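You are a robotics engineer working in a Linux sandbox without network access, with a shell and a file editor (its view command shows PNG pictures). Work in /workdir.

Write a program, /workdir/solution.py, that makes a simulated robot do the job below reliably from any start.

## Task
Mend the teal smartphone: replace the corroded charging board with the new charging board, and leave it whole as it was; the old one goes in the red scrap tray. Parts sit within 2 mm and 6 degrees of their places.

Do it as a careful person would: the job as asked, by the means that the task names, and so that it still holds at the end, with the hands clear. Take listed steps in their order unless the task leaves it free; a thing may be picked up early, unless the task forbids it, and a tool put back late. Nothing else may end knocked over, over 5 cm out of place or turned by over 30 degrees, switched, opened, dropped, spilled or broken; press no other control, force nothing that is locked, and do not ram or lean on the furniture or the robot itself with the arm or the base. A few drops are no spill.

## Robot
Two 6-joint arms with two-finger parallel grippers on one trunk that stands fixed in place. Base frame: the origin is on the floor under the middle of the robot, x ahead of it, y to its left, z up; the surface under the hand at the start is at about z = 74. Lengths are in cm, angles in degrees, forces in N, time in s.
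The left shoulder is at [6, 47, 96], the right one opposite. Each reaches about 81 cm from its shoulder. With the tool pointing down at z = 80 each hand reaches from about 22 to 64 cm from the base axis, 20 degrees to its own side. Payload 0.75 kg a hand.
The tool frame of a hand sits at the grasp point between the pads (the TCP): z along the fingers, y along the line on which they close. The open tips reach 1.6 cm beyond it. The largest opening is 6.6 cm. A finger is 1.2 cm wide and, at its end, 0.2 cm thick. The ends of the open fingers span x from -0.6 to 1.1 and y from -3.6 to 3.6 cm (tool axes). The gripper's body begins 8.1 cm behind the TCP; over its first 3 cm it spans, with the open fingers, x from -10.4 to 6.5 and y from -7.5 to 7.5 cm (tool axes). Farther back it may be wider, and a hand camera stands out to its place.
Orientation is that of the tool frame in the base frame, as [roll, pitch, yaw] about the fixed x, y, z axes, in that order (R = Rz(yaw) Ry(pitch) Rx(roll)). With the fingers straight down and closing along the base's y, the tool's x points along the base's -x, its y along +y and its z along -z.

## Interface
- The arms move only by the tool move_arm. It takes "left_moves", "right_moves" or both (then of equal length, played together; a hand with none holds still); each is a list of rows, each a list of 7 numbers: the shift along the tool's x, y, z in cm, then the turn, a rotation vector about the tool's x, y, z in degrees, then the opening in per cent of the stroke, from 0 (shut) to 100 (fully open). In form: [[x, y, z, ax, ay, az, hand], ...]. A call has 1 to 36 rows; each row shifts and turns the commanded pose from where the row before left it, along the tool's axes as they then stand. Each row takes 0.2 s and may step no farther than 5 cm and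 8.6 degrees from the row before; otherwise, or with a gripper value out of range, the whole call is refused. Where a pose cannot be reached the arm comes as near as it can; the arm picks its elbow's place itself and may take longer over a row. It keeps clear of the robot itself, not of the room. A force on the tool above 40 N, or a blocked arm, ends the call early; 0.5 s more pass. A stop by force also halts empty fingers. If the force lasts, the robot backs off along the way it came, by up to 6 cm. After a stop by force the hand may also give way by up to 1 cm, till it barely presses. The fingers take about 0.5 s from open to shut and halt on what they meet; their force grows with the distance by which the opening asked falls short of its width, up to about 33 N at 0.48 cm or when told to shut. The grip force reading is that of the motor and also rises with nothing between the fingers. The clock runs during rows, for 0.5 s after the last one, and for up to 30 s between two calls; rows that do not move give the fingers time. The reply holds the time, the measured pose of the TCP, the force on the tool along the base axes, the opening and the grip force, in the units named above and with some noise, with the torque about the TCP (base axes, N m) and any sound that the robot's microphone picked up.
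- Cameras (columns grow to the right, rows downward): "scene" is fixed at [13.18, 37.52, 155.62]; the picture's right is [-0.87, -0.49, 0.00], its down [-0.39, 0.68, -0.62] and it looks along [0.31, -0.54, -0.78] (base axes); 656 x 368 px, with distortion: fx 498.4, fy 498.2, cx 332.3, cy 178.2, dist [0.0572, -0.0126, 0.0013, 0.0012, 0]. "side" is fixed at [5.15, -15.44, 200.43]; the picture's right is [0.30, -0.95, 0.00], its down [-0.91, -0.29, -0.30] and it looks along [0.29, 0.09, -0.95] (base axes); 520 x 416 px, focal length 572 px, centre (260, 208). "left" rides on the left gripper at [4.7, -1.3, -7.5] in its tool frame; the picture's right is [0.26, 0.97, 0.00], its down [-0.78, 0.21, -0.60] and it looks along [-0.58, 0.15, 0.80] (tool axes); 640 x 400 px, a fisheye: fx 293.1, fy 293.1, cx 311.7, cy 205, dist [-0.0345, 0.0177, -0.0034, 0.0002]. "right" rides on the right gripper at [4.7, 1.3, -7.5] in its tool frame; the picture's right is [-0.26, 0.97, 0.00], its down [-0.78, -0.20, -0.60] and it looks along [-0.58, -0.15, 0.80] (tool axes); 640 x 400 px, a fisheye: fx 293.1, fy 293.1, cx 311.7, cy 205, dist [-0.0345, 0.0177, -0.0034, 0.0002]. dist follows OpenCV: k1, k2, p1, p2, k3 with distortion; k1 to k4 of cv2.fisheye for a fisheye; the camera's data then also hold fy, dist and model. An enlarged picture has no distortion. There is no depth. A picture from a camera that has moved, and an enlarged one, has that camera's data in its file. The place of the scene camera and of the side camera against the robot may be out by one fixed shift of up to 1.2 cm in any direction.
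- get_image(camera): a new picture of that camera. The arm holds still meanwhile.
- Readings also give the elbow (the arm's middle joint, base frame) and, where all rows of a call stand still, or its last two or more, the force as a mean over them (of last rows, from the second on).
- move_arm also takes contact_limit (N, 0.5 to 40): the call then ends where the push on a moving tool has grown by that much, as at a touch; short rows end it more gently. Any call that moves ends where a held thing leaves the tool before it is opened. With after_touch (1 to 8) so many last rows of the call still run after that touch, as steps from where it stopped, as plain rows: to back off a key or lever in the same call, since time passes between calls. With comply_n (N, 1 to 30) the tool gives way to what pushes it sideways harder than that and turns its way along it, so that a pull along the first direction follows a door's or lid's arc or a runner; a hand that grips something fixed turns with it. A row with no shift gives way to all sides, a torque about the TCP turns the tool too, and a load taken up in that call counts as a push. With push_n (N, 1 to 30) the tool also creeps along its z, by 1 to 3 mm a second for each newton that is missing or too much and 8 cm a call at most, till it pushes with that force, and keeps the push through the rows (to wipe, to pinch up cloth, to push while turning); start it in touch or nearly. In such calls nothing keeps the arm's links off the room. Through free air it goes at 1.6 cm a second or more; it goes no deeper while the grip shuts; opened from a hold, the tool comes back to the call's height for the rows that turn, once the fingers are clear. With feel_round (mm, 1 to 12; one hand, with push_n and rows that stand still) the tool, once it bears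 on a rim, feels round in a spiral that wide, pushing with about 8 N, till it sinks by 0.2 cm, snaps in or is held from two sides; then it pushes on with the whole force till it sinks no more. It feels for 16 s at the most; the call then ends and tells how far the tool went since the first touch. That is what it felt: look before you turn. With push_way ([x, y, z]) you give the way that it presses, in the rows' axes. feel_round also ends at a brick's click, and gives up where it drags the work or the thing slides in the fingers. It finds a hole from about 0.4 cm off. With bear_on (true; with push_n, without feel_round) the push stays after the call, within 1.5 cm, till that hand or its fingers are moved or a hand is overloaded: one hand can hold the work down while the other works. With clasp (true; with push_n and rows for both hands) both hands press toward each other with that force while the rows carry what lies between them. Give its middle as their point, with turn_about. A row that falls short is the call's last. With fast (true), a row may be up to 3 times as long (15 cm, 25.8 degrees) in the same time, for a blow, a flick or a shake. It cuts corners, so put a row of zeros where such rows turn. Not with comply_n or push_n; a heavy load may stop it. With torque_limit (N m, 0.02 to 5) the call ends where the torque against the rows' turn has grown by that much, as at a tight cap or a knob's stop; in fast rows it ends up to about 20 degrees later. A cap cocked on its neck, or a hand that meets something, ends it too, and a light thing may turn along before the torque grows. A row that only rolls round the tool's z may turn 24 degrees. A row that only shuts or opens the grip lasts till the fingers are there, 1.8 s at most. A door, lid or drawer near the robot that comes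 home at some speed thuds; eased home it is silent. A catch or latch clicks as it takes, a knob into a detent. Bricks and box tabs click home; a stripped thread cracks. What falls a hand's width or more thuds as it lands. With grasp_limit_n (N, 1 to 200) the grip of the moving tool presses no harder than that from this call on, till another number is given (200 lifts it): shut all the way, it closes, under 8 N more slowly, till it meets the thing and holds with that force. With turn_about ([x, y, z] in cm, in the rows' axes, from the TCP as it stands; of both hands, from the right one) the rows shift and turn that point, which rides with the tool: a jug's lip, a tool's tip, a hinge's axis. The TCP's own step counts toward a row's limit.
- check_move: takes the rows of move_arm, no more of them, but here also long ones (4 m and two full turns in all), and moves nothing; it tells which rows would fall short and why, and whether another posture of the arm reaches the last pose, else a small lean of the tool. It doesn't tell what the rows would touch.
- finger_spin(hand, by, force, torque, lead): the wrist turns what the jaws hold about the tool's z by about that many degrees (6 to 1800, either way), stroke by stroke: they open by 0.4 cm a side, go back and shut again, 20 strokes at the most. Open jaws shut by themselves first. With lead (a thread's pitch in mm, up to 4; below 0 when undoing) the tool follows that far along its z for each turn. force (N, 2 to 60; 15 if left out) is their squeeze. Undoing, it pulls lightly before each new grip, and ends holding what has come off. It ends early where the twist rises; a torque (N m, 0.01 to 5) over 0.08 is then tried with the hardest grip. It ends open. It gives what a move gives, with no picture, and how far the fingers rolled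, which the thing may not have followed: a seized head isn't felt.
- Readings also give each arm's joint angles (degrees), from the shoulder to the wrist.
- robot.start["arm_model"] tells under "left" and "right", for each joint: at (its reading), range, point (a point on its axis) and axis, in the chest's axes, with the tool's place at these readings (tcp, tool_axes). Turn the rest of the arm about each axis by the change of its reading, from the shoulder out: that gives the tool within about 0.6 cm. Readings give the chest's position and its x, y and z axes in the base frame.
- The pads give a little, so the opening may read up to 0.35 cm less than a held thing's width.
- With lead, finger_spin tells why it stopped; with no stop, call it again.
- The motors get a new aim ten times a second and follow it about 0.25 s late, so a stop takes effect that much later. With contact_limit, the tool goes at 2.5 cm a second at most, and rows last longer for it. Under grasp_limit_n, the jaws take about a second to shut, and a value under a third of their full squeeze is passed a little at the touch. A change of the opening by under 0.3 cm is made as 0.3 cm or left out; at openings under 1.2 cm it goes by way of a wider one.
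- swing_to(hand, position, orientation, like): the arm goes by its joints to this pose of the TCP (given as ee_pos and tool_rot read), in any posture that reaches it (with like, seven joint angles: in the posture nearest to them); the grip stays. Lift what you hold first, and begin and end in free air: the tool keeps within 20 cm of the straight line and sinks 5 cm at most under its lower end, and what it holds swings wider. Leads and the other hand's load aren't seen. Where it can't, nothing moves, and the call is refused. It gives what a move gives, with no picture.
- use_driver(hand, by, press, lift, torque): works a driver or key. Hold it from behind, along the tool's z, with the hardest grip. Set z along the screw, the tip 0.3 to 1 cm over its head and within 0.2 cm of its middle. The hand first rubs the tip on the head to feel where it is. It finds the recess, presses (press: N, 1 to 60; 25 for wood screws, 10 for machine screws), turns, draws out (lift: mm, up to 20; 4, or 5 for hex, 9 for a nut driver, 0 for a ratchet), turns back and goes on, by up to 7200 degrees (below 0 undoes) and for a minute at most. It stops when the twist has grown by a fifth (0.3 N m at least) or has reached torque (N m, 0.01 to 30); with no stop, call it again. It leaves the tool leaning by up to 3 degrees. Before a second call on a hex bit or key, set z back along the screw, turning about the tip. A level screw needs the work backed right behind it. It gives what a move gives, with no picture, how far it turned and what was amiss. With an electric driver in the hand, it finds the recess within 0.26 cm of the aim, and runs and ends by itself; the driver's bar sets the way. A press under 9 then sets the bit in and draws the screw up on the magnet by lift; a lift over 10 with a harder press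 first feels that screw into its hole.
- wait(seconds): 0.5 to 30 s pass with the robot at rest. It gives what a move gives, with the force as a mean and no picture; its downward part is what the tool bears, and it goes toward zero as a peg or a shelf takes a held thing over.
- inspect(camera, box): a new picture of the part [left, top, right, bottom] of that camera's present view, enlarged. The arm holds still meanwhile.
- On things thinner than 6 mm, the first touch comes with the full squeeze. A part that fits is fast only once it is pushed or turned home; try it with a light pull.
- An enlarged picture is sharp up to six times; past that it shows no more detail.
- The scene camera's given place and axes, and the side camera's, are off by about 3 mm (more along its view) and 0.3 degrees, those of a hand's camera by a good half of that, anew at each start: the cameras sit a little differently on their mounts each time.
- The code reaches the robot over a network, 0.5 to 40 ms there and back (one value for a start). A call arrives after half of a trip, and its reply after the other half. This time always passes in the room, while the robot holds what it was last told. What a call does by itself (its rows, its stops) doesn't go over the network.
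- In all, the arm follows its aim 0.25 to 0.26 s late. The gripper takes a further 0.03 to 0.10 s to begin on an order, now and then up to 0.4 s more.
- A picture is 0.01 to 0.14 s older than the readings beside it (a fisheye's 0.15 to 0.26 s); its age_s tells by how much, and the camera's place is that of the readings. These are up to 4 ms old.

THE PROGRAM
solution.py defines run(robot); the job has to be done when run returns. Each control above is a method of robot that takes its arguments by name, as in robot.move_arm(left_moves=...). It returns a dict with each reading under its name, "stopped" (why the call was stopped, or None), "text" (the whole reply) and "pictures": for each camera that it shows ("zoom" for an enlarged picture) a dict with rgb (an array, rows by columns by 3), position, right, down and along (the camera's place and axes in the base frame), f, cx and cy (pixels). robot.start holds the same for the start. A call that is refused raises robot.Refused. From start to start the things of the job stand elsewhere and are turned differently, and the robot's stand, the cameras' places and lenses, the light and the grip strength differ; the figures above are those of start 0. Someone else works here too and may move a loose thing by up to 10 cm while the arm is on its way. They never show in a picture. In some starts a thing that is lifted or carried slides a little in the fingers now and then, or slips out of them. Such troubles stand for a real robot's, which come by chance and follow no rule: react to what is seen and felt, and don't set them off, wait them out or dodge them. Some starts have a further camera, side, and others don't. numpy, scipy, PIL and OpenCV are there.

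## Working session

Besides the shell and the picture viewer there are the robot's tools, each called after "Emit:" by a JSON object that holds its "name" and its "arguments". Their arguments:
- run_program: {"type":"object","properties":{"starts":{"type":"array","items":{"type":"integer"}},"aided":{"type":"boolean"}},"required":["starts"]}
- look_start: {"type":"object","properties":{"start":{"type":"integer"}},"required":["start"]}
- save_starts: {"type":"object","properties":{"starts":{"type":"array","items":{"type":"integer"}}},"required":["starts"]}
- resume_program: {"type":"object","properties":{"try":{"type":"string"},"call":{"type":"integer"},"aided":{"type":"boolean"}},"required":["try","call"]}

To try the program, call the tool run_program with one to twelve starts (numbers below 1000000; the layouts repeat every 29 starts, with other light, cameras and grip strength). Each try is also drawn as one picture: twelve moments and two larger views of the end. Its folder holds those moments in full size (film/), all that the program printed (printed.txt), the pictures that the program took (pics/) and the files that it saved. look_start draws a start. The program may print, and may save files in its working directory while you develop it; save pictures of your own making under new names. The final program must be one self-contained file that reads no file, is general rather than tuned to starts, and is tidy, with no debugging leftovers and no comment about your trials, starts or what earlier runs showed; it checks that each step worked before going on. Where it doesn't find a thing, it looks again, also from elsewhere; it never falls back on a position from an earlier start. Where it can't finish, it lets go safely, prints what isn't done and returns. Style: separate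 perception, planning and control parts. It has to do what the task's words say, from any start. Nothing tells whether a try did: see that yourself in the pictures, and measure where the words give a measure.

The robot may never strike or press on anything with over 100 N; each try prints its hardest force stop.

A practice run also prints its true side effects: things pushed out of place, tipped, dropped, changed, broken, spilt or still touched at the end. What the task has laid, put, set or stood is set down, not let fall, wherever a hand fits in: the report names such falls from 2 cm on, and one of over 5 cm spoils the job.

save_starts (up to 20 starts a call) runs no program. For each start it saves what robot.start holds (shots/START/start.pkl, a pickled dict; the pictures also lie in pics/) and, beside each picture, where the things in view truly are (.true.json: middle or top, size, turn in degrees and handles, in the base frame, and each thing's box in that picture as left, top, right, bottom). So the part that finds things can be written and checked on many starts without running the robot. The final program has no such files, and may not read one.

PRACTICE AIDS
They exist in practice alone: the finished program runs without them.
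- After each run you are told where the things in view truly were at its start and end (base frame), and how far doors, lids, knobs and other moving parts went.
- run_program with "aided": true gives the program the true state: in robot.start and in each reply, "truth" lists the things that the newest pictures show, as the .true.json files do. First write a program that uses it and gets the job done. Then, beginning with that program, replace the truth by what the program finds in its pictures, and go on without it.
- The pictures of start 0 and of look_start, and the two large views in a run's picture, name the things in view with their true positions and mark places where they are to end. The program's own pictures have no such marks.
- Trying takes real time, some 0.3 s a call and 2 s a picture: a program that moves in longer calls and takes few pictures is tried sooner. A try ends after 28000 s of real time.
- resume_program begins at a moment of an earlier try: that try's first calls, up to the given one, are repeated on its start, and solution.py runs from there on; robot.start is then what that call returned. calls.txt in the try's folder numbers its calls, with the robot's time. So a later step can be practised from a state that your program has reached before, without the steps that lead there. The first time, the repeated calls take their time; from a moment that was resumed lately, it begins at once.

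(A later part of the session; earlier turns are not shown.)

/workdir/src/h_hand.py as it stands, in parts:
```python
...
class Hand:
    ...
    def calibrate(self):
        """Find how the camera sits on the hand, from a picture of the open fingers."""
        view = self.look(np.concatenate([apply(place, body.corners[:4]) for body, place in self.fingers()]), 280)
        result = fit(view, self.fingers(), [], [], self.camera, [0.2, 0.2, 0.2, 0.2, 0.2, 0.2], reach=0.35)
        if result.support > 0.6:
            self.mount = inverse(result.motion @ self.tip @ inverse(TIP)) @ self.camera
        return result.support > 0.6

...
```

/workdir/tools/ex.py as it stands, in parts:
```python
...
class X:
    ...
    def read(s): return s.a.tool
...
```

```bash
                result = fit(view, [(thing.body, place)], others, vague, place @ pose(thing.body.middle),
                             [reach, reach, 0.4, 1.5, 1.5, 6], reach, 6)
                place = result.motion @ place
                for option in [place] if thing.two_sided else [place, half_turned(thing.body, place)]:
                    score = likeness(view, thing.body, option, others, vague) * min(1.0, result.support / 0.65)
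                    if score > best[0]:
                        best = score, option
        return best


E
cat > src/j_plan.py <<'E'
# ----------------------------------------------------------------------------- planning

REACH = 57.0
LEANS = (0, 5, -5, 10, -10, 15, -15, 20, -20)


def easiest_lean(hand, part, places):
    """The least lean with which a hand can hold a part at all these poses, and by how much it then overreaches."""
    best = 0, np.inf
    for lean in LEANS:
        excess = max(hand.stretch(place @ part.hold(lean)) for place in places) - REACH
        if excess < best[1] - 0.3:
            best = lean, excess
        if excess <= 0:
            break
    return best


def footprint(part, place, margin):
    """The outline, on the bench, of a part with the fingers opened on it."""
    fingers = apply(part.hold(0), [(x, y * (part.width / 2 + 1.0), 0) for x in (-0.6, 0.6) for y in (-1, 1)])
    points = np.r_[part.corners(), fingers]
    (x0, y0), (x1, y1) = points.min(0)[:2] - margin, points.max(0)[:2] + margin
    return apply(place, [(x0, y0, 0), (x1, y0, 0), (x1, y1, 0), (x0, y1, 0)])[:, :2]


def on_bench(part, spot, yaw, level=BENCH):
    return pose([*spot, level], yaw=yaw) @ pose(-np.r_[part.body.middle[:2], part.body.low[2]])


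class FreeSpace:
    """A map of the bench top that was seen to be bare, with the places set aside for parts."""

    RADIUS, CELL = 36.0, 0.25

    def __init__(self):
        self.line = np.arange(-int(self.RADIUS / self.CELL), int(self.RADIUS / self.CELL) + 1) * self.CELL
        self.bare = np.zeros((len(self.line),) * 2, bool)
        self.spots = {}

    def add(self, view):
        self.bare |= bare_bench(view, np.zeros(2), self.RADIUS, self.CELL)

    def paint(self, mask, outline, origin, value):
        cv2.fillConvexPoly(mask, cv2.convexHull(np.rint(outline / self.CELL + origin).astype(np.int32)), value)

    def without(self, part, things):
        """The cells that a part may cover."""
        free = cv2.erode(self.bare.astype(np.uint8), np.ones((3, 3)), borderValue=0)
        outlines = [footprint(other, place, 0.7) for other, place in self.spots.items() if other is not part]
        outlines += [apply(thing.pose, thing.corners(1.0))[:, :2] for thing in things
                     if thing is not part and thing.place is not None and not thing.hand]
        for outline in outlines:
            self.paint(free, outline, len(free) // 2, 0)
        return free

    def find(self, part, things, reachers, near):
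        """A pose on the bare bench for a part, close to a point and in reach of each (hand, lean)."""
        taken, options = 1.0 - self.without(part, things).astype(np.float32), []
        spots = np.stack(np.meshgrid(self.line, self.line), -1)
        for yaw in (0, 90, -90):
            place, stamp = on_bench(part, (0, 0), yaw), np.zeros((81, 81), np.uint8)
            self.paint(stamp, footprint(part, place, 0.7), 40, 1)
            cost = np.linalg.norm(spots - near[:2], axis=2) + 6.0 * (yaw != 0)
            cost[cv2.filter2D(taken, -1, stamp.astype(np.float32), borderType=cv2.BORDER_REPLICATE) > 0.5] = np.inf
            for hand, lean in reachers:
                wrist = apply(hand.base @ hand.tool_for(place @ part.hold(lean)), hand.arm.chain.wrist)
                offset = wrist - apply(hand.base, hand.arm.chain.shoulder)
                stretch = np.hypot(np.linalg.norm(spots + offset[:2], axis=2), offset[2])
                cost += 4 * np.maximum(stretch - (REACH - 2), 0)
                from_trunk = np.linalg.norm(spots + (wrist - hand.base[:3, 3])[:2], axis=2)
                cost += 2 * np.maximum(27 - from_trunk, 0)
                cost[(stretch > REACH + 1) | (stretch < 28)] = np.inf
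            place = on_bench(part, spots.reshape(-1, 2)[cost.argmin()], yaw)
            if all(hand.stretch(place @ part.hold(lean)) < np.inf for hand, lean in reachers):
                options.append((cost.min(), place))
        cost, place = min(options, key=lambda option: option[0], default=(np.inf, None))
        return place if cost < np.inf else None


def places_in_tray(tray, part):
    """Poses for a part on the tray's floor that leave room for the fingers."""
    places = []
    for yaw in (0, 30, -30, 60, -60, 90, -90):
        for x in np.arange(-3.0, 3.1, 1.0):
            for y in np.arange(-2.0, 2.1, 1.0):
                place = on_bench(part, apply(tray.place, [x, y, 0])[:2], yaw, tray.middle[2] - 0.7)
                outline = apply(inverse(tray.place), np.c_[footprint(part, place, 0), np.zeros(4)])
                if (np.abs(outline[:, :2]) < TRAY.high[:2] - 1.4).all():
                    places.append((0.3 * np.hypot(x, y) + abs(yaw) / 60, place))
    return places


E
cat > src/k_repair.py <<'E'
def find_holder(robot):
    """The holder's pose in the base frame, and the fixed cameras' views in the holder's frame."""
    body, found = PHONE_IN_HOLDER, []
    for name, picture in robot.start["pictures"].items():
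        view, fixed, best = View(picture), name not in ("left", "right"), (0.0, None)
        slack = 0.5 if fixed else 3.0
        for place in likely_places(view, body, 75.4, np.array([42.0, 0.0]), 30, count=2):
            result = fit(view, [(body, place)], [], [], place, [1.5, 1.5, 0.6 * slack, slack, slack, 5], 2.0, 5)
            for option in (result.motion @ place, half_turned(body, result.motion @ place)):
                score = likeness(view, body, option) * result.support
                if score > best[0]:
                    best = score, option
        if best[0] > 0.15:
            found.append((best[0] + 0.5 * fixed, best[1], view if fixed else None))
    if not found:
        raise Trouble("the phone in its holder is not to be seen")
    holder = max(found, key=lambda entry: entry[0])[1]
    views = []
    for _, place, view in found:
        if view and np.linalg.norm((place - holder)[:3, 3]) < 3:
            view.pose = inverse(pose(place[:3, 3], yaw=yaw_of(holder))) @ view.pose
            views.append(view)
    return pose(holder[:3, 3], yaw=yaw_of(holder)), views


class Repair:
    """The steps of the job."""

    def __init__(self, robot):
        self.robot, self.bench, self.space = robot, Bench(), FreeSpace()
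        self.hands, self.active = [], None

    def steps(self):
        bench = self.bench
        return ([("look over the bench", self.survey, ())]
                + [(f"take out the {part.name}", self.take_out, (part,)) for part in bench.stack[::-1]]
                + [("put the corroded board in the scrap tray", self.scrap, (bench.old,))]
                + [(f"fit the {part.name}", self.install, (part,)) for part in [bench.new, *bench.stack]])

    # ---- getting about

    def retire(self, hand):
        """Take a hand up and to its own side, out of the other's way."""
        if hand.tip[2, 3] < 8:
            hand.rise(8 - hand.tip[2, 3], pace=2.0)
        hand.arm.opening = 100.0
        shoulder = hand.arm.chain.shoulder
        hand.arm.follow(hand.arm.line(pose(shoulder * [1, 0.8, 1] + [30, 0, 0], attitude()), 4.0), rest=2)

    def use(self, hand):
        if self.active not in (None, hand):
            self.retire(self.active)
        self.active = hand
        if not hand.anchored:
            self.orient(hand)

    def vantage(self, hand, point, height, yaw=0.0):
        """A pose in reach from which the camera looks down on a point, or on the bench as near to it as can be."""
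        tip = pose([*point[:2], height], attitude(yaw))
        toward = (apply(hand.base, hand.arm.chain.shoulder) - tip[:3, 3]) * [1, 1, 0]
        for _ in range(40):
            if hand.arm.chain.stretch(hand.tool_for(tip)) < REACH:
                break
            tip[:3, 3] += toward / np.linalg.norm(toward)
        return tip

    def orient(self, hand):
        """Find the holder with a hand's camera for the first time."""
        bench = self.bench
        hand.arm.opening = 100.0
        for point, height in (((-5, 0), 14), ((-8, 0), 18), ((-3, 0), 10)):
            hand.travel(self.vantage(hand, point, height), height)
            hand.calibrate()
            view = hand.look()
            body = Body([solid for thing in [bench.holder, *bench.phone()] for solid in thing.body.solids])
            for place in likely_places(view, body, 0.0, np.zeros(2), 8, count=2, yaws=range(-12, 13, 4)):
                hand.correct(place)
                view.pose = hand.camera
                if bench.anchor(hand, view, reach=1.2) and bench.anchor(hand, view, reach=0.4):
                    hand.anchored = True
                    return view
                hand.correct(inverse(place))
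                view.pose = hand.camera
        raise Trouble(f"the {hand.side} hand's camera does not find the holder")

    def search(self, hand, thing, lifts, near):
        """Look for a thing from one place after another."""
        for offset in ((0, 0), (-8, 0), (0, 9), (0, -9), (7, 0), (-9, 9), (-9, -9)):
            hand.arm.opening = hand.arm.opening if self.holding(hand) else 100.0
            hand.travel(self.vantage(hand, near[:2] + offset, 8), 6)
            score, place = self.bench.identify(hand, hand.look(), thing, lifts, near[:2] + offset, 14)
            log("search", thing.name, score, place)  # DEV
            if score > 0.45:
                thing.place, thing.seated = place, False
                return
        raise Trouble(f"the {thing.name} is not to be seen")

    def holding(self, hand):
        return next((thing for thing in self.bench.things if thing.hand is hand), None)

    # ---- the steps

    def survey(self):
        bench = self.bench
        holder, views = find_holder(self.robot)
        right, left = (Hand(self.robot, side, holder) for side in ("right", "left"))
        middle = pose(rotation=attitude())
        self.hands = [left, right] if left.stretch(middle) < right.stretch(middle) - 2 else [right, left]
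        self.retire(self.hands[1])
        self.active = self.hands[0]
        views = [self.orient(self.active), *views]
        for view in views:
            self.space.add(view)
        for thing, lifts in ((bench.tray, [0.0]), (bench.new, [-0.6])):
            score, thing.place = max((bench.identify(self.active, view, thing, lifts, np.zeros(2), 26) for view in views),
                                     key=lambda entry: entry[0])
            log("survey", thing.name, score, thing.place)  # DEV
            if score < 0.55:
                thing.place = None
                self.search(self.active, thing, lifts, np.array([0.0, 10.0]))
        bench.pad.place = bench.new.place.copy()
        for part in sorted(bench.stack, key=lambda part: -np.prod((part.body.high - part.body.low)[:2])):
            self.spot_for(part, [(self.active, easiest_lean(self.active, part, [part.place])[0])])

    def spot_for(self, part, reachers):
        self.space.spots.pop(part, None)
        place = self.space.find(part, self.bench.things, reachers, np.array([-10.0, 0.0]))
        if place is None:
            raise Trouble(f"there is no room on the bench for the {part.name}")
        self.space.spots[part] = place
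        log("spot", part.name, apply(place, part.body.middle), yaw_of(place), [lean for _, lean in reachers])  # DEV
        return place

    def take_out(self, part):
        hand, spot = self.hands[0], self.space.spots[part]
        self.pick(hand, part, easiest_lean(hand, part, [part.place, spot])[0])
        self.set_down(hand, part, spot)

    def bring(self, part, hand, goal):
        """Get a part into a hand that is to take it to a goal; the other hand passes it over if need be."""
        lean, excess = easiest_lean(hand, part, [part.place, goal])
        if excess > 0.5 or abs(lean) > max(10, abs(easiest_lean(hand, part, [goal])[0])):
            other = next(other for other in self.hands if other is not hand)
            first, other_excess = easiest_lean(other, part, [part.place])
            if other_excess < max(excess, 0.5):
                lean = easiest_lean(hand, part, [goal])[0]
                spot = self.spot_for(part, [(other, first), (hand, lean)])
                self.pick(other, part, first)
                self.set_down(other, part, spot)
        self.pick(hand, part, lean)
        self.space.spots.pop(part, None)

    def tray_plan(self, part, hands, lean=None):
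        options = []
        for hand in hands:
            for cost, place in places_in_tray(self.bench.tray, part):
                for tried in LEANS[:7] if lean is None else [lean]:
                    stretch = hand.arm.chain.stretch(hand.tool_for(place @ part.hold(tried)))
                    options.append((cost + abs(tried) / 5 + 5 * max(stretch - REACH, 0) + 6 * (hand is not self.hands[0]),
                                    hand, place, tried))
        options.sort(key=lambda option: option[0])
        for _, hand, place, tried in options:
            if hand.stretch(place @ part.hold(tried)) < REACH + 2:
                return hand, place
        raise Trouble("the scrap tray is out of reach")

    def scrap(self, part):
        bench = self.bench
        hand, place = self.tray_plan(part, self.hands)
        self.bring(part, hand, place)
        hand.travel(raised(place, 3.2) @ inverse(part.in_hand), self.cruise(part))
        view = hand.look(apply(bench.tray.place, bench.tray.corners(1.0)))
        if not bench.measure(hand, view, bench.tray, 1.5, 8):
            raise Trouble("the scrap tray is not where it was")
        place = self.tray_plan(part, [hand], self.lean)[1]
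        self.set_down(hand, part, place)

    def install(self, part):
        hand = self.hands[0]
        self.bring(part, hand, self.bench.frame.place)
        self.seat(hand, part)
        for point in part.presses:
            self.press(hand, part, point)

    # ---- handling one part

    def cruise(self, part=None):
        """The height of the finger tips at which they, and a part in them, pass over everything."""
        top = max(apply(thing.pose, thing.corners())[:, 2].max() for thing in self.bench.things
                  if thing is not part and thing.pose is not None)
        return top + 1.2 + (part.grip[2] - part.body.low[2] if part else 0.3)

    def phone_view(self, hand):
        """A picture of the part of the phone round the fingers, by which the hand's pose is corrected."""
        middle = np.clip(hand.tip[:3, 3], [-4, -1, 0.5], [2, 1, 0.5])
        view = hand.look([middle + (x, y, 0) for x in (-4.2, 4.2) for y in (-4.6, 4.6)])
        if not self.bench.anchor(hand, view, 0.3 if hand.tip[2, 3] < 2.5 else 0.7):
            raise Trouble("the holder is not to be seen")
        return view

    def watch(self, hand, part, reach):
        """Look at a part that is about to be taken."""
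        if part.seated:
            return self.phone_view(hand) is not None
        view = hand.look(apply(part.place, part.corners(reach + 0.2)))
        return self.bench.measure(hand, view, part, reach, 10 * reach, rise=0.4 * reach, tilt=1.5 * reach)

    def pick(self, hand, part, lean):
        self.use(hand)
        hold, self.lean = part.hold(lean), lean
        play = part.play if part.seated else min(1.4, STROKE - part.width)
        hand.arm.opening = min(100.0, 100 * (part.width + play) / STROKE)
        clear = part.body.high[2] - part.grip[2] + 0.4
        hand.travel(raised(part.place @ hold, clear + 2.2), self.cruise())
        if not self.watch(hand, part, 1.0):
            raise Trouble(f"the {part.name} is not where it was")
        hand.go(raised(part.place @ hold, clear + 0.2), pace=1.0)
        points = [(0, sign * part.width / 2, 0) for sign in (-1, 1)]
        for height in (clear, clear, 0.0, 0.0, 0.0):
            hand.settle(raised(part.place @ hold, height), points, 0.12, 0.15 if height else 0.06, tries=3)
            self.watch(hand, part, 0.3)
            error = (inverse(part.place @ part.hold(0)) @ hand.tip)[:3, 3] - (inverse(part.hold(0)) @ hold)[:3, 3]
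            log("pick", part.name, height, error, hand)  # DEV
            if not height and abs(error[0]) < 0.2 and abs(error[1]) < 0.2 and abs(error[2]) < 0.1:
                break
        hand.grip(0, part.squeeze)
        log("grip", hand)  # DEV
        if abs(hand.arm.gap - (part.width - 0.1)) > 0.2:
            raise Trouble(f"the fingers did not close on the {part.name}")
        taken = step_of(inverse(part.place @ hold) @ hand.tip) * [1, 0, 1, 0, 1, 0]
        part.hand, part.in_hand, part.seated = hand, inverse(hold @ nudge(taken)), False
        start = hand.tip
        for height, pace in ((0.4, 0.12), (1.0, 0.2), (2.0, 0.35), (3.0, 0.5), (4.0, 0.5)):
            hand.go(raised(start, height), pace, learn=0.0)
            log("lift", height, hand)  # DEV
            if hand.tip[2, 3] - start[2, 3] > 0.6:
                return
        raise Trouble(f"the {part.name} does not come loose")

    def let_go(self, hand, part, opening):
        part.place, part.hand = part.pose, None
        hand.grip(opening)

    def set_down(self, hand, part, place):
        tip = place @ inverse(part.in_hand)
        hand.travel(raised(tip, 1.2), self.cruise(part))
        hand.step(raised(tip, 0.3), learn=0.0)
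        hand.step(raised(tip, -0.3), learn=0.0)
        log("set", part.name, hand)  # DEV
        self.let_go(hand, part, part.width + 1.2)
        hand.rise(0.8, pace=0.3)
        hand.rise(2.4, rest=2)
        if not self.watch(hand, part, 0.7):
            raise Trouble(f"the {part.name} is not where it was put")
        log("lies", part.name, part.middle, yaw_of(part.place), tilt_of(part.place))  # DEV

    def seat(self, hand, part):
        bench = self.bench
        hand.travel(raised(bench.frame.place @ inverse(part.in_hand), part.hover + 1.2), self.cruise(part))
        ends = part.corners()[part.corners()[:, 2] == part.body.low[2]]
        for attempt in range(14):
            view = self.phone_view(hand)
            bench.measure_phone(hand, view)
            if not bench.measure(hand, view, part, 0.4 if attempt == 0 else 0.15, 5 if attempt == 0 else 0, rise=0.06, tilt=1.0):
                raise Trouble(f"the {part.name} is not to be seen in the fingers")
            errors = apply(inverse(bench.frame.place) @ part.pose, ends) - ends
            off, above = np.linalg.norm(errors[:, :2], axis=1).max(), errors[:, 2].mean() - part.hover
            log("seat", part.name, errors.mean(0), off, step_of(inverse(part.hold(self.lean)) @ inverse(part.in_hand)), hand)  # DEV
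            if off < 0.06 + 0.004 * attempt and above < 0.12:
                break
            height = part.hover + (0.4 if attempt == 0 else 0.0)
            hand.settle(raised(bench.frame.place, height) @ inverse(part.in_hand), apply(part.in_hand, ends),
                        0.15 if attempt == 0 else 0.05, 0.1, tries=2 if attempt == 0 else 5)
        else:
            raise Trouble(f"the {part.name} cannot be lined up with its seat")
        self.let_go(hand, part, part.width + part.play)
        hand.rise(0.6, pace=0.2)
        hand.arm.opening = 100.0
        hand.rise(2.0, rest=2)
        part.place = bench.frame.place.copy()
        self.check_seat(hand, part)

    def check_seat(self, hand, part):
        bench = self.bench
        part.seated = False
        view = self.phone_view(hand)
        found = bench.measure(hand, view, part, 0.4, 6, rise=0.15, tilt=3.0)
        error = inverse(bench.frame.place) @ part.place
        log("check", part.name, found, apply(error, part.body.middle) - part.body.middle, turn_of(error[:3, :3]))  # DEV
        part.seated = True

    def press(self, hand, part, point):
        spot = pose([*point, part.body.high[2]], attitude(0, self.lean))
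        hand.travel(raised(spot, 1.5), self.cruise())
        hand.grip(0)
        self.phone_view(hand)
        hand.settle(raised(spot, 0.4), [(0, 0, 0)], 0.1, 0.15)
        for depth in (0.2, 0.8, 1.4, 2.0, 2.6):
            hand.go(raised(spot, -depth), 0.25, learn=0.0)
            log("press", depth, hand)  # DEV
            if "click" in hand.arm.heard:
                break
        hand.rise(0.8, pace=0.3)
        hand.arm.opening = 100.0
        hand.rise(2.0, rest=2)
        self.check_seat(hand, part)


E
cat > tools/dev.py <<'E'
import pickle,json,os,time,traceback
np.set_printoptions(precision=2,suppress=True,linewidth=220)
DEV={'n':0,'pic':0,'fits':[],'calls':[],'truth':{},'origin':None}
def P(*a):
    with open('out.txt','a') as f: print(*a,file=f)
def log(*a):
    out=[]
    for x in a:
        if isinstance(x,Hand):
            T=x.tip;x=f"| {x.side[0]} tip {T[:3,3]} F {x.arm.force.round(0)} gap {x.arm.gap} off {(x.arm.chain.solve(x.arm.aim,x.arm.joints)-x.arm.joints)[1:3].round(1)}"
        elif isinstance(x,np.ndarray) and x.shape==(4,4): x=f"{x[:3,3]} yaw {yaw_of(x):.1f}"
        elif isinstance(x,float): x=round(x,2)
        out.append(x)
    P(DEV['n'],*out)
class Spy:
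    def __init__(s,robot): s.r=robot; s.start=robot.start; s.Refused=robot.Refused
    def __getattr__(s,n):
        def f(**k):
            r=getattr(s.r,n)(**k); DEV['n']+=1; DEV['pic']+=len(r.get('pictures') or {})>0
            DEV['calls'].append((n,k,{a:b for a,b in r.items() if a!='pictures'}))
            for t in r.get('truth',[]): DEV['truth'][t['name']]=(DEV['n'],t)
            x=[l for l in r['text'].split('\n') if l.startswith(('heard','stopped','felt'))]
            if x or r.get('stopped'): P(DEV['n'],'  !!',x,r.get('stopped'))
            return r
        return f
def _names(L):
    g={id(v):k for k,v in globals().items() if isinstance(v,Body)};g.update({id(FINGERS[k]):k for k in(-1,1)})
    return [(g.get(id(b),'?'),p.copy()) for b,p in L]
_fit=fit
def fit(view,movers,others,vague,pivot,spread,reach=0.3,twist=0.0):
    t=time.process_time();r=_fit(view,movers,others,vague,pivot,spread,reach,twist)
    m=_names(movers);d=step_of(inverse(pivot)@r.motion@pivot)
    DEV['fits'].append(dict(call=DEV['n'],pose=view.pose.copy(),movers=m,others=_names(others),vague=_names(vague),pivot=pivot.copy(),spread=spread,reach=reach,twist=twist,motion=r.motion,support=r.support,count=r.count))
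    P(DEV['n'],f'    fit#{len(DEV["fits"])-1}',m[0][0],f'r{reach:.1f} {r.support:.2f}/{r.count}',d[:3],d[3:].round(1),f'{time.process_time()-t:.1f}s')
    return r
class Pk(pickle.Pickler):
    def persistent_id(s,o):
        if isinstance(o,Spy): return 'ROBOT'
        if isinstance(o,Body): return _names([(o,np.eye(4))])[0][0]
        if isinstance(o,type) and o.__name__ in('Repair','Bench','Hand','Arm','Chain','View','Thing','Part','FreeSpace'): return o.__name__
class Upk(pickle.Unpickler):
    def persistent_load(s,k): return s.robot if k=='ROBOT' else globals()[k]
SHORT={'white battery':'battery','square loudspeaker':'spk','charging coil':'coil','amber link cable':'cable','connector guard':'guard','corroded charging board':'old','teal back cover':'cover','new charging board':'new','smartphone frame':'frame','red scrap tray':'tray'}
def truth():
    o=[]
    for n,(c,t) in DEV['truth'].items():
        if n in SHORT and c>=DEV['n']-1:
            if DEV['origin'] is None and n=='smartphone frame': DEV['origin']=np.array([*t['centre'][:2],75.4])
            if DEV['origin'] is not None: o.append(f"{SHORT[n]} {(np.array(t['centre'])-DEV['origin']).round(1)} y{t['yaw']:.0f} t{t['tilt']} z{t['foot_top_z'][0]-75.4:.1f}")
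    if o: P('   T',' | '.join(o))
def run(robot):
    cfg=json.load(open('/workdir/dev.json'));robot=Spy(robot);first=0
    if cfg.get('resume') and robot.start['time_s']>1:
        u=Upk(open('/workdir/runs/'+cfg['resume'],'rb'));u.robot=robot;job,first,DEV['n'],DEV['origin']=u.load()
        fresh=Bench()
        for a,b in zip(job.bench.things,fresh.things):
            for k,v in b.__dict__.items():
                if k not in('place','hand','in_hand','seated') or k not in a.__dict__: a.__dict__[k]=v
        for k,v in Repair(robot).__dict__.items(): job.__dict__.setdefault(k,v)
    else: job=Repair(robot)
    t0=time.time()
    try:
        for i,(name,step,args) in enumerate(job.steps()):
            if i<first: continue
            if i>=cfg.get('stop',99): break
            Pk(open(f's{i}.pkl','wb')).dump((job,i,DEV['n'],DEV['origin']))
            P('=====',i,name,'call',DEV['n'],f'real {time.time()-t0:.0f} cpu {time.process_time():.0f}')
            job.attempt(step,*args) if hasattr(job,'attempt') else step(*args)
            truth()
        Pk(open(f's{i}.pkl' if i>=cfg.get('stop',99) else 'end.pkl','wb')).dump((job,i,DEV['n'],DEV['origin']))
        P('END call',DEV['n'],f'real {time.time()-t0:.0f}')
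        if hasattr(job,'finish') and 'stop' not in cfg: job.finish()
    except Exception as e:
        P('FAILED',traceback.format_exc()[-900:]);print('FAILED',repr(e));truth()
        if hasattr(job,'finish') and 'stop' not in cfg: job.finish()
    finally:
        pickle.dump(DEV,open('dev.pkl','wb'))
E
cat > tools/mk.sh <<'E'
#!/bin/bash
cat src/[a-y]_*.py tools/dev.py $1 > solution.py
E
chmod +x tools/mk.sh; echo '{}' > dev.json; tools/mk.sh; cat > /tmp/t3.py <<'E'
exec(open('/workdir/solution.py').read())
os.chdir('/tmp');open('out.txt','w')
class R: pass
for s in range(29):
    r=R();r.start=pickle.load(open(f'/workdir/shots/{s}/start.pkl','rb'));r.start['pictures'].pop('side')
    job=Repair(r);bench=job.bench
    holder,views=find_holder(r)
    right,left=(Hand(r,side,holder) for side in('right','left'))
    middle=pose(rotation=attitude())
    job.hands=[left,right] if left.stretch(middle)<right.stretch(middle)-2 else [right,left];h=job.hands[0]
    for v in views: job.space.add(v)
    sc=[]
    for thing,lifts in((bench.tray,[0.0]),(bench.new,[-0.6])):
        score,thing.place=max((bench.identify(None,view,thing,lifts,np.zeros(2),26) for view in views),key=lambda e:e[0],default=(0,None));sc.append((round(score,2),None if thing.place is None else thing.middle[:2].round(1).tolist()))
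    o=[]
    for part in sorted(bench.stack,key=lambda part:-np.prod((part.body.high-part.body.low)[:2])):
        l,e=easiest_lean(h,part,[part.place])
        try: p=job.spot_for(part,[(h,l)]);o.append(f'{l}/{e:.1f} {apply(p,part.body.middle)[:2].round(0).astype(int)}{yaw_of(p):.0f}')
        except Trouble: o.append('none')
    print(s,holder[:3,3].round(1),round(yaw_of(holder),1),len(views),h.side,sc,' '.join(o))
E
time python3 /tmp/t3.py
```

```text
0 [48.5 -4.5 75.4] -0.4 1 right [(0.61, [-13.8, -2.8]), (0.57, [-5.8, 12.5])] 10/-0.2 [-19 -20]90 15/-1.1 [-19  10]90 15/-1.0 [-19 -30]-90 none 0/-1.0 [-23  -9]0 5/-0.1 [-11 -16]0
1 [44.   6.  75.6] -0.5 1 left [(0.75, [4.9, 14.7]), (0.67, [-5.9, 12.4])] 0/-1.8 [-15   0]90 0/-1.4 [-13  11]0 0/-1.3 [-14 -10]90 10/-0.9 [-14  18]0 0/-3.6 [-18  10]90 0/-5.3 [-6 20]90
2 [43.7  1.1 75.6] -0.5 1 right [(0.27, [-26.0, -8.7]), (0.45, [-7.1, 24.7])] 20/-0.7 [-15   0]90 20/-0.4 [-13 -11]0 20/-0.3 [-16  10]90 none -5/-1.1 [-18 -10]90 15/-0.1 [ 13 -17]0
3 [48.9 -9.2 75.5] -0.6 1 right [(0.71, [4.9, 14.6]), (0.61, [-5.9, 12.4])] 0/-0.6 [-17   0]0 0/-0.1 [-13  -9]0 0/-0.1 [-15   9]0 10/-0.8 [-14 -16]0 0/-4.0 [-19  -6]0 0/-2.0 [-19   7]0
4 [43.  -4.2 75.5] 0.3 1 right [(0.52, [-13.7, 9.8]), (0.46, [-5.9, 12.7])] 0/-1.1 [-16  -6]90 0/-0.7 [-13 -18]0 0/-0.7 [-11 -26]0 none 0/-4.3 [-18 -16]90 0/-2.1 [-18 -21]0
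5 [49.1 -3.6 75.4] -0.1 1 right [(0.73, [4.9, 14.5]), (0.26, [-4.3, 15.4])] 15/-0.3 [-17  -6]0 20/-1.1 [-14   3]0 20/-1.0 [-12 -15]0 20/0.6 [-20 -13]0 -5/-1.3 [-20   0]0 10/-0.1 [-17   8]90
6 [49.1  5.4 75.5] 0.3 1 left [(0.66, [5.0, 13.6]), (0.66, [-5.7, 12.6])] 10/-0.4 [-18   0]0 10/-0.0 [-14   9]0 15/-1.2 [-17  -9]0 20/0.5 [-14  16]0 5/-1.2 [-20   6]0 0/-1.4 [-21  -7]0
7 [44.  -3.7 75.6] -0.4 1 right [(0.65, [5.0, 14.6]), (0.62, [-6.0, 12.5])] 0/-0.0 [-15   0]90 5/-0.8 [-16  11]90 5/-0.8 [-14 -10]90 none 0/-3.2 [ 14 -20]0 none
8 [ 49.2 -14.6  75.5] 0.2 1 right [(0.77, [5.1, 13.5]), (0.7, [-5.8, 12.6])] 0/-3.9 [-18   0]0 0/-3.4 [-14  -9]0 0/-3.3 [-13   9]0 0/-1.0 [-21   7]0 0/-7.5 [-20  -6]0 0/-5.6 [-19 -11]0
9 [48.4 -4.6 75.6] -0.2 1 right [(0.5, [4.8, 14.0]), (0.56, [-5.9, 12.6])] 10/-0.3 [-18  -4]0 15/-1.2 [-14   5]0 15/-1.1 [-12 -12]0 20/-0.6 [-20 -11]0 0/-1.2 [-20   3]0 5/-0.2 [-19   8]0
10 [49.2 -4.3 75.5] -0.7 1 right [(0.31, [4.0, 7.0]), (0.53, [-6.0, 12.7])] 15/-0.7 [-18  -6]0 15/-0.3 [-14   2]0 15/-0.3 [-12 -15]0 20/0.2 [-20   3]90 0/-0.3 [-18 -13]0 10/-0.5 [-15   8]90
11 [48.7 -4.4 75.5] 0.1 1 right [(0.71, [4.3, 12.4]), (0.63, [-5.9, 12.6])] 10/-0.0 [-18  12]0 none 15/-0.8 [-22   0]0 none none none
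12 [48.9  5.3 75.4] -0.2 1 left [(0.64, [4.9, 14.3]), (0.66, [-5.9, 12.4])] 10/-0.6 [-17   0]0 none none none 5/-1.3 [-12   6]0 0/-1.5 [-16  -7]0
13 [43.8  0.8 75.5] 0.2 1 right [(0.68, [-15.6, 8.4]), (0.62, [-5.7, 12.6])] 15/-0.0 [-15  -8]90 20/-0.7 [-13 -19]0 20/-0.6 [-11 -27]0 20/0.6 [-17 -28]-90 -5/-1.3 [-18 -17]90 15/-0.5 [ 12 -16]0
14 [43.9  6.  75.4] 0.3 1 left [(0.7, [5.2, 14.2]), (0.41, [-5.6, 12.6])] 0/-1.8 [-15   0]90 0/-1.4 [-12  11]0 0/-1.3 [-16 -10]90 10/-1.0 [-14  18]0 0/-3.6 [-18  10]90 0/-5.3 [-6 20]90
15 [49.5 -7.9 75.5] 0.4 1 right [(0.66, [-14.0, 12.9]), (0.46, [-5.9, 12.6])] 5/-0.6 [-18  -1]0 5/-0.2 [-13 -10]0 5/-0.1 [-20 -10]0 15/-0.9 [-14 -17]0 0/-2.8 [-23   5]0 0/-0.7 [-24  -8]0
16 [48.4 -4.6 75.5] 0.0 1 right [(0.48, [5.3, 14.3]), (0.62, [-5.8, 12.8])] 10/-0.3 [-17   9]0 none none 20/-0.6 [-23  -2]90 0/-1.1 [-24  -9]0 none
17 [44.1  0.2 75.6] 0.2 1 right [(0.32, [5.0, 14.1]), (0.61, [-5.7, 12.6])] 15/-0.3 [-15   0]90 20/-1.0 [-13 -11]0 20/-0.9 [-16  10]90 20/0.4 [-15 -18]0 0/-0.1 [-19 -10]90 15/-0.8 [-10 -23]0
18 [43.6  1.1 75.6] -0.4 1 right [(0.74, [6.0, 12.4]), (0.64, [-6.0, 12.4])] 20/-0.7 [-15   0]90 20/-0.4 [-13 -11]0 20/-0.3 [-17  10]90 20/0.9 [-14 -18]0 -5/-1.1 [-18 -10]90 15/-0.2 [ 13 -17]0
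19 [49.1 -8.8 75.5] 0.1 1 right [(0.6, [3.8, 16.0]), (0.55, [-5.9, 12.6])] 0/-0.2 [-18   0]0 5/-1.2 [-13  -9]0 5/-1.1 [-20  -9]0 10/-0.5 [-14 -16]0 0/-3.7 [-12   6]0 0/-1.7 [-21   7]0
20 [ 54.2 -15.   75.6] 0.2 1 right [(0.58, [3.9, 11.5]), (0.63, [-5.8, 12.8])] 0/-0.0 [-18   0]0 5/-1.1 [-13  -9]0 5/-1.0 [-12   9]0 10/-0.1 [-20   7]0 0/-3.8 [-20  -6]0 0/-1.9 [-18 -11]0
21 [48.3 -4.5 75.3] 0.0 1 right [(0.74, [4.9, 14.4]), (0.65, [-5.8, 12.3])] 10/-0.3 [-17  -2]0 15/-1.1 [-14   7]0 15/-1.0 [-12 -11]0 20/-0.6 [-20  -9]0 0/-1.1 [-20   4]0 5/-0.2 [-20   9]0
22 [48.6 -8.7 75.4] -0.2 1 right [(0.61, [3.9, 12.2]), (0.52, [-5.8, 12.4])] 0/-0.5 [-18   4]0 0/-0.1 [-18  -4]0 5/-1.4 [-20  13]0 none 0/-4.0 [-18 -10]0 0/-1.9 [-24  -3]0
23 [44.3 -3.8 75.6] 0.1 1 right [(0.79, [4.5, 13.3]), (0.62, [-5.9, 12.6])] 0/-0.0 [-15   0]90 5/-0.8 [-17  11]0 none none 0/-3.2 [-12  -9]0 none
24 [44.2  0.9 75.4] -0.4 1 right [(0.54, [4.8, 14.3]), (0.26, [20.5, 14.2])] 20/-0.6 [-15   0]90 20/-0.3 [-13 -11]0 20/-0.3 [-12 -20]0 20/1.0 [-13 -27]0 -5/-1.0 [-18 -17]0 15/-0.1 [-16   9]90
25 [48.6 -4.7 75.4] -0.2 1 right [(0.61, [4.9, 14.4]), (0.57, [-5.9, 12.3])] 10/-0.3 [-19   0]90 15/-1.1 [-18  11]90 15/-1.0 [-19 -10]90 none none 5/-0.1 [-11  -7]0
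26 [44.  -4.4 75.4] 0.0 1 right [(0.66, [4.9, 13.6]), (0.56, [-5.9, 12.7])] 0/-0.6 [-16   0]90 0/-0.2 [-14 -11]0 0/-0.1 [-16  10]-90 none 0/-3.8 [-12 -17]0 0/-1.6 [-19 -10]0
27 [49.4 -4.  75.6] -0.1 1 right [(0.67, [5.0, 14.7]), (0.62, [-5.9, 12.3])] 15/-0.4 [-17  -5]0 15/-0.1 [-14   4]0 20/-1.2 [-12 -14]0 20/0.5 [-20 -12]0 0/-0.0 [-20   1]0 10/-0.3 [-19   6]0
28 [44.  -5.1 75.5] -2.0 1 right [(0.68, [6.0, 9.8]), (0.63, [-6.3, 12.7])] 0/-1.1 [-13 -24]90 0/-0.8 [-14   0]0 0/-0.7 [-13  -8]0 5/-0.3 [-14   9]-90 0/-4.3 [-12 -15]0 0/-2.0 [ 13 -19]0
real	4m47.195s
user	5m44.145s
sys	0m2.160s
```

```bash
cd /workdir && sed -i 's/(part.width \/ 2 + 1.0), 0) for x/(part.width \/ 2 + 0.8), 0) for x/; s/footprint(other, place, 0.7)/footprint(other, place, 0.3)/; s/footprint(part, place, 0.7), 40/footprint(part, place, 0.5), 40/' src/j_plan.py && tools/mk.sh && python3 -c "import ast;ast.parse(open('solution.py').read())"
```

```text
(no output)
```

Emit:
{"name": "run_program", "arguments": {"starts": [8], "aided": true}}

```text
start 8: the program ran to its end; ended at 11 s after 3 calls; force stops 0; side effects: none; picture: runs/019_start8/film.png
truly, at the start (base frame, cm): new charging board middle [43.0, -2.0, 75.3], turned -90.0 degrees; smartphone frame middle [48.8, -14.5, 76.0], turned -90.0 degrees; teal back cover middle [48.8, -14.5, 76.3], turned -90.0 degrees; scrap top [53.5, -0.5, 74.4], turned -90.0 degrees; display module middle [45.5, -41.2, 75.3], turned -90.0 degrees; round loudspeaker middle [56.0, -41.2, 75.4], turned -90.0 degrees; earpiece capsule middle [45.5, -47.3, 75.3], turned -90.0 degrees; white torch lamp middle [45.5, -52.0, 75.4], turned -90.0 degrees; grey chassis middle [58.0, -49.0, 75.7], turned -90.0 degrees; rubber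 keypad middle [45.5, -58.0, 75.4], turned -90.0 degrees; front housing middle [58.0, -58.0, 75.6], turned -90.0 degrees; smartphone leaflet middle [72.3, -15.0, 87.3], turned -93.0 degrees; red scrap tray middle [53.5, -0.5, 75.1], turned -90.0 degrees
truly, at the end (base frame, cm): new charging board middle [43.0, -2.0, 75.3], turned -90.0 degrees; smartphone frame middle [48.8, -14.5, 76.0], turned -90.0 degrees; teal back cover middle [48.8, -14.5, 76.3], turned -90.0 degrees; scrap top [53.5, -0.5, 74.4], turned -90.0 degrees; red scrap tray middle [53.5, -0.5, 75.1], turned -90.0 degrees; smartphone leaflet middle [72.3, -15.0, 87.3], turned -93.0 degrees; display module middle [45.5, -41.2, 75.3], turned -90.0 degrees; round loudspeaker middle [56.0, -41.2, 75.4], turned -90.0 degrees; earpiece capsule middle [45.5, -47.3, 75.3], turned -90.0 degrees; grey chassis middle [58.0, -49.0, 75.7], turned -90.0 degrees; white torch lamp middle [45.5, -52.0, 75.4], turned -90.0 degrees
solution.py:382: RuntimeWarning: divide by zero encountered in scalar divide
  layers = int(min(2, depth / distance * radius / cell + 0.5))
solution.py:389: RuntimeWarning: invalid value encountered in divide
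  lifted = pose(frame[:3, 3] * layer * depth / distance) @ frame
solution.py:391: RuntimeWarning: invalid value encountered in cast
  index = np.clip((shifts / edges.STRIDE + edges.span + 0.5).astype(int), 0, 2 * edges.span)
  r = _umath_linalg.det(a, signature=signature)
FAILED LinAlgError('SVD did not converge')
```

```bash
cd /workdir && sed -i 's/result = fit(view, self.fingers(), \[\], \[\], self.camera,/result = fit(view, self.fingers(), [], [], self.tip,/' src/h_hand.py && tools/mk.sh; cat runs/019_start8/out.txt | head -20; ls runs/019_start8/pics; cat runs/019_start8/calls.txt | cut -c1-150
```

```text
===== 0 look over the bench call 0 real 0 cpu 0
0     fit#0 PHONE_IN_HOLDER r2.0 0.75/900 [ 0.3  -0.89  0.07] [ 0.2 -0.   0.2] 0.2s
0     fit#1 PHONE_IN_HOLDER r2.0 0.73/900 [-0.5   0.5   0.05] [-0.1 -0.   6. ] 0.2s
0     fit#2 PHONE_IN_HOLDER r2.0 0.75/900 [-0.54 -0.13  0.88] [ 2.8  0.4 -3.4] 0.2s
0     fit#3 PHONE_IN_HOLDER r2.0 0.72/900 [0.54 0.12 0.87] [-2.7 -0.3 -3.4] 0.3s
0     fit#4 PHONE_IN_HOLDER r2.0 0.19/900 [ 0.53 -0.01 -0.55] [-0.8  0.4 -0.6] 0.2s
0     fit#5 PHONE_IN_HOLDER r2.0 0.11/900 [ 0.24 -0.18 -0.28] [ 0.2  0.3 -2.6] 0.2s
0     fit#6 PHONE_IN_HOLDER r2.0 0.87/900 [ 0.01 -0.13  0.18] [-0.  -0.2 -0.1] 0.2s
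0     fit#7 PHONE_IN_HOLDER r2.0 0.85/900 [-0.01  0.13  0.17] [ 0.   0.1 -0.1] 0.2s
FAILED lution.py", line 47, in step_of
    return np.r_[p[:3, 3], turn_of(p[:3, :3])]
                           ~~~~~~~^^^^^^^^^^^
  File "solution.py", line 23, in turn_of
    return Rotation.from_matrix(matrix).as_rotvec(degrees=True)
           ~~~~~~~~~~~~~~~~~~~~^^^^^^^^
  File "scipy/spatial/transform/_rotation.pyx", line 1159, in scipy.spatial.transform._rotation.Rotation.from_matrix
    u, s, vh = gufunc(a, signature=signature)
               ~~~~~~^^^^^^^^^^^^^^^^^^^^^^^^
000_left.json
000_left.png
000_right.json
000_right.png
000_scene.json
000_scene.png
000_side.json
000_side.png
004_zoom.json
004_zoom.png
1 8.6 s move_arm
2 11.3 s move_arm
3 11.3 s inspect
```

Emit:
{"name": "run_program", "arguments": {"starts": [8], "aided": true}}

```text
start 8: the program ran to its end; ended at 102 s after 75 calls; force stops 0; side effects: none; picture: runs/020_start8/film.png
truly, at the start (base frame, cm): new charging board middle [43.0, -2.0, 75.3], turned -90.0 degrees; smartphone frame middle [48.8, -14.5, 76.0], turned -90.0 degrees; teal back cover middle [48.8, -14.5, 76.3], turned -90.0 degrees; scrap top [53.5, -0.5, 74.4], turned -90.0 degrees; display module middle [45.5, -41.2, 75.3], turned -90.0 degrees; round loudspeaker middle [56.0, -41.2, 75.4], turned -90.0 degrees; earpiece capsule middle [45.5, -47.3, 75.3], turned -90.0 degrees; white torch lamp middle [45.5, -52.0, 75.4], turned -90.0 degrees; grey chassis middle [58.0, -49.0, 75.7], turned -90.0 degrees; rubber keypad middle [45.5, -58.0, 75.4], turned -90.0 degrees; front housing middle [58.0, -58.0, 75.6], turned -90.0 degrees; smartphone leaflet middle [72.3, -15.0, 87.3], turned -93.0 degrees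; red scrap tray middle [53.5, -0.5, 75.1], turned -90.0 degrees
truly, at the end (base frame, cm): new charging board middle [43.0, -2.0, 75.3], turned -90.0 degrees; white battery middle [47.9, -14.6, 76.2], turned -94.0 degrees; square loudspeaker middle [43.8, -13.0, 76.2], turned -90.0 degrees; charging coil middle [36.5, -22.4, 74.3], turned -89.0 degrees; smartphone frame middle [48.8, -14.5, 76.0], turned -90.0 degrees; amber link cable middle [47.8, -15.3, 75.9], turned -90.0 degrees; connector guard middle [30.6, -8.5, 75.1], turned -89.0 degrees; teal back cover middle [32.8, -7.6, 74.5], turned -90.0 degrees; corroded charging board middle [43.8, -14.5, 75.9], turned -90.0 degrees; scrap top [53.5, -0.5, 74.4], turned -90.0 degrees; red scrap tray middle [53.5, -0.5, 75.1], turned -90.0 degrees; display module middle [45.5, -41.2, 75.3], turned -90.0 degrees; smartphone leaflet middle [72.3, -15.0, 87.3], turned -93.0 degrees; round loudspeaker middle [56.0, -41.2, 75.4], turned -90.0 degrees; earpiece capsule middle [45.5, -47.3, 75.3], turned -90.0 degrees
FAILED Trouble('the connector guard is not where it was put')
```

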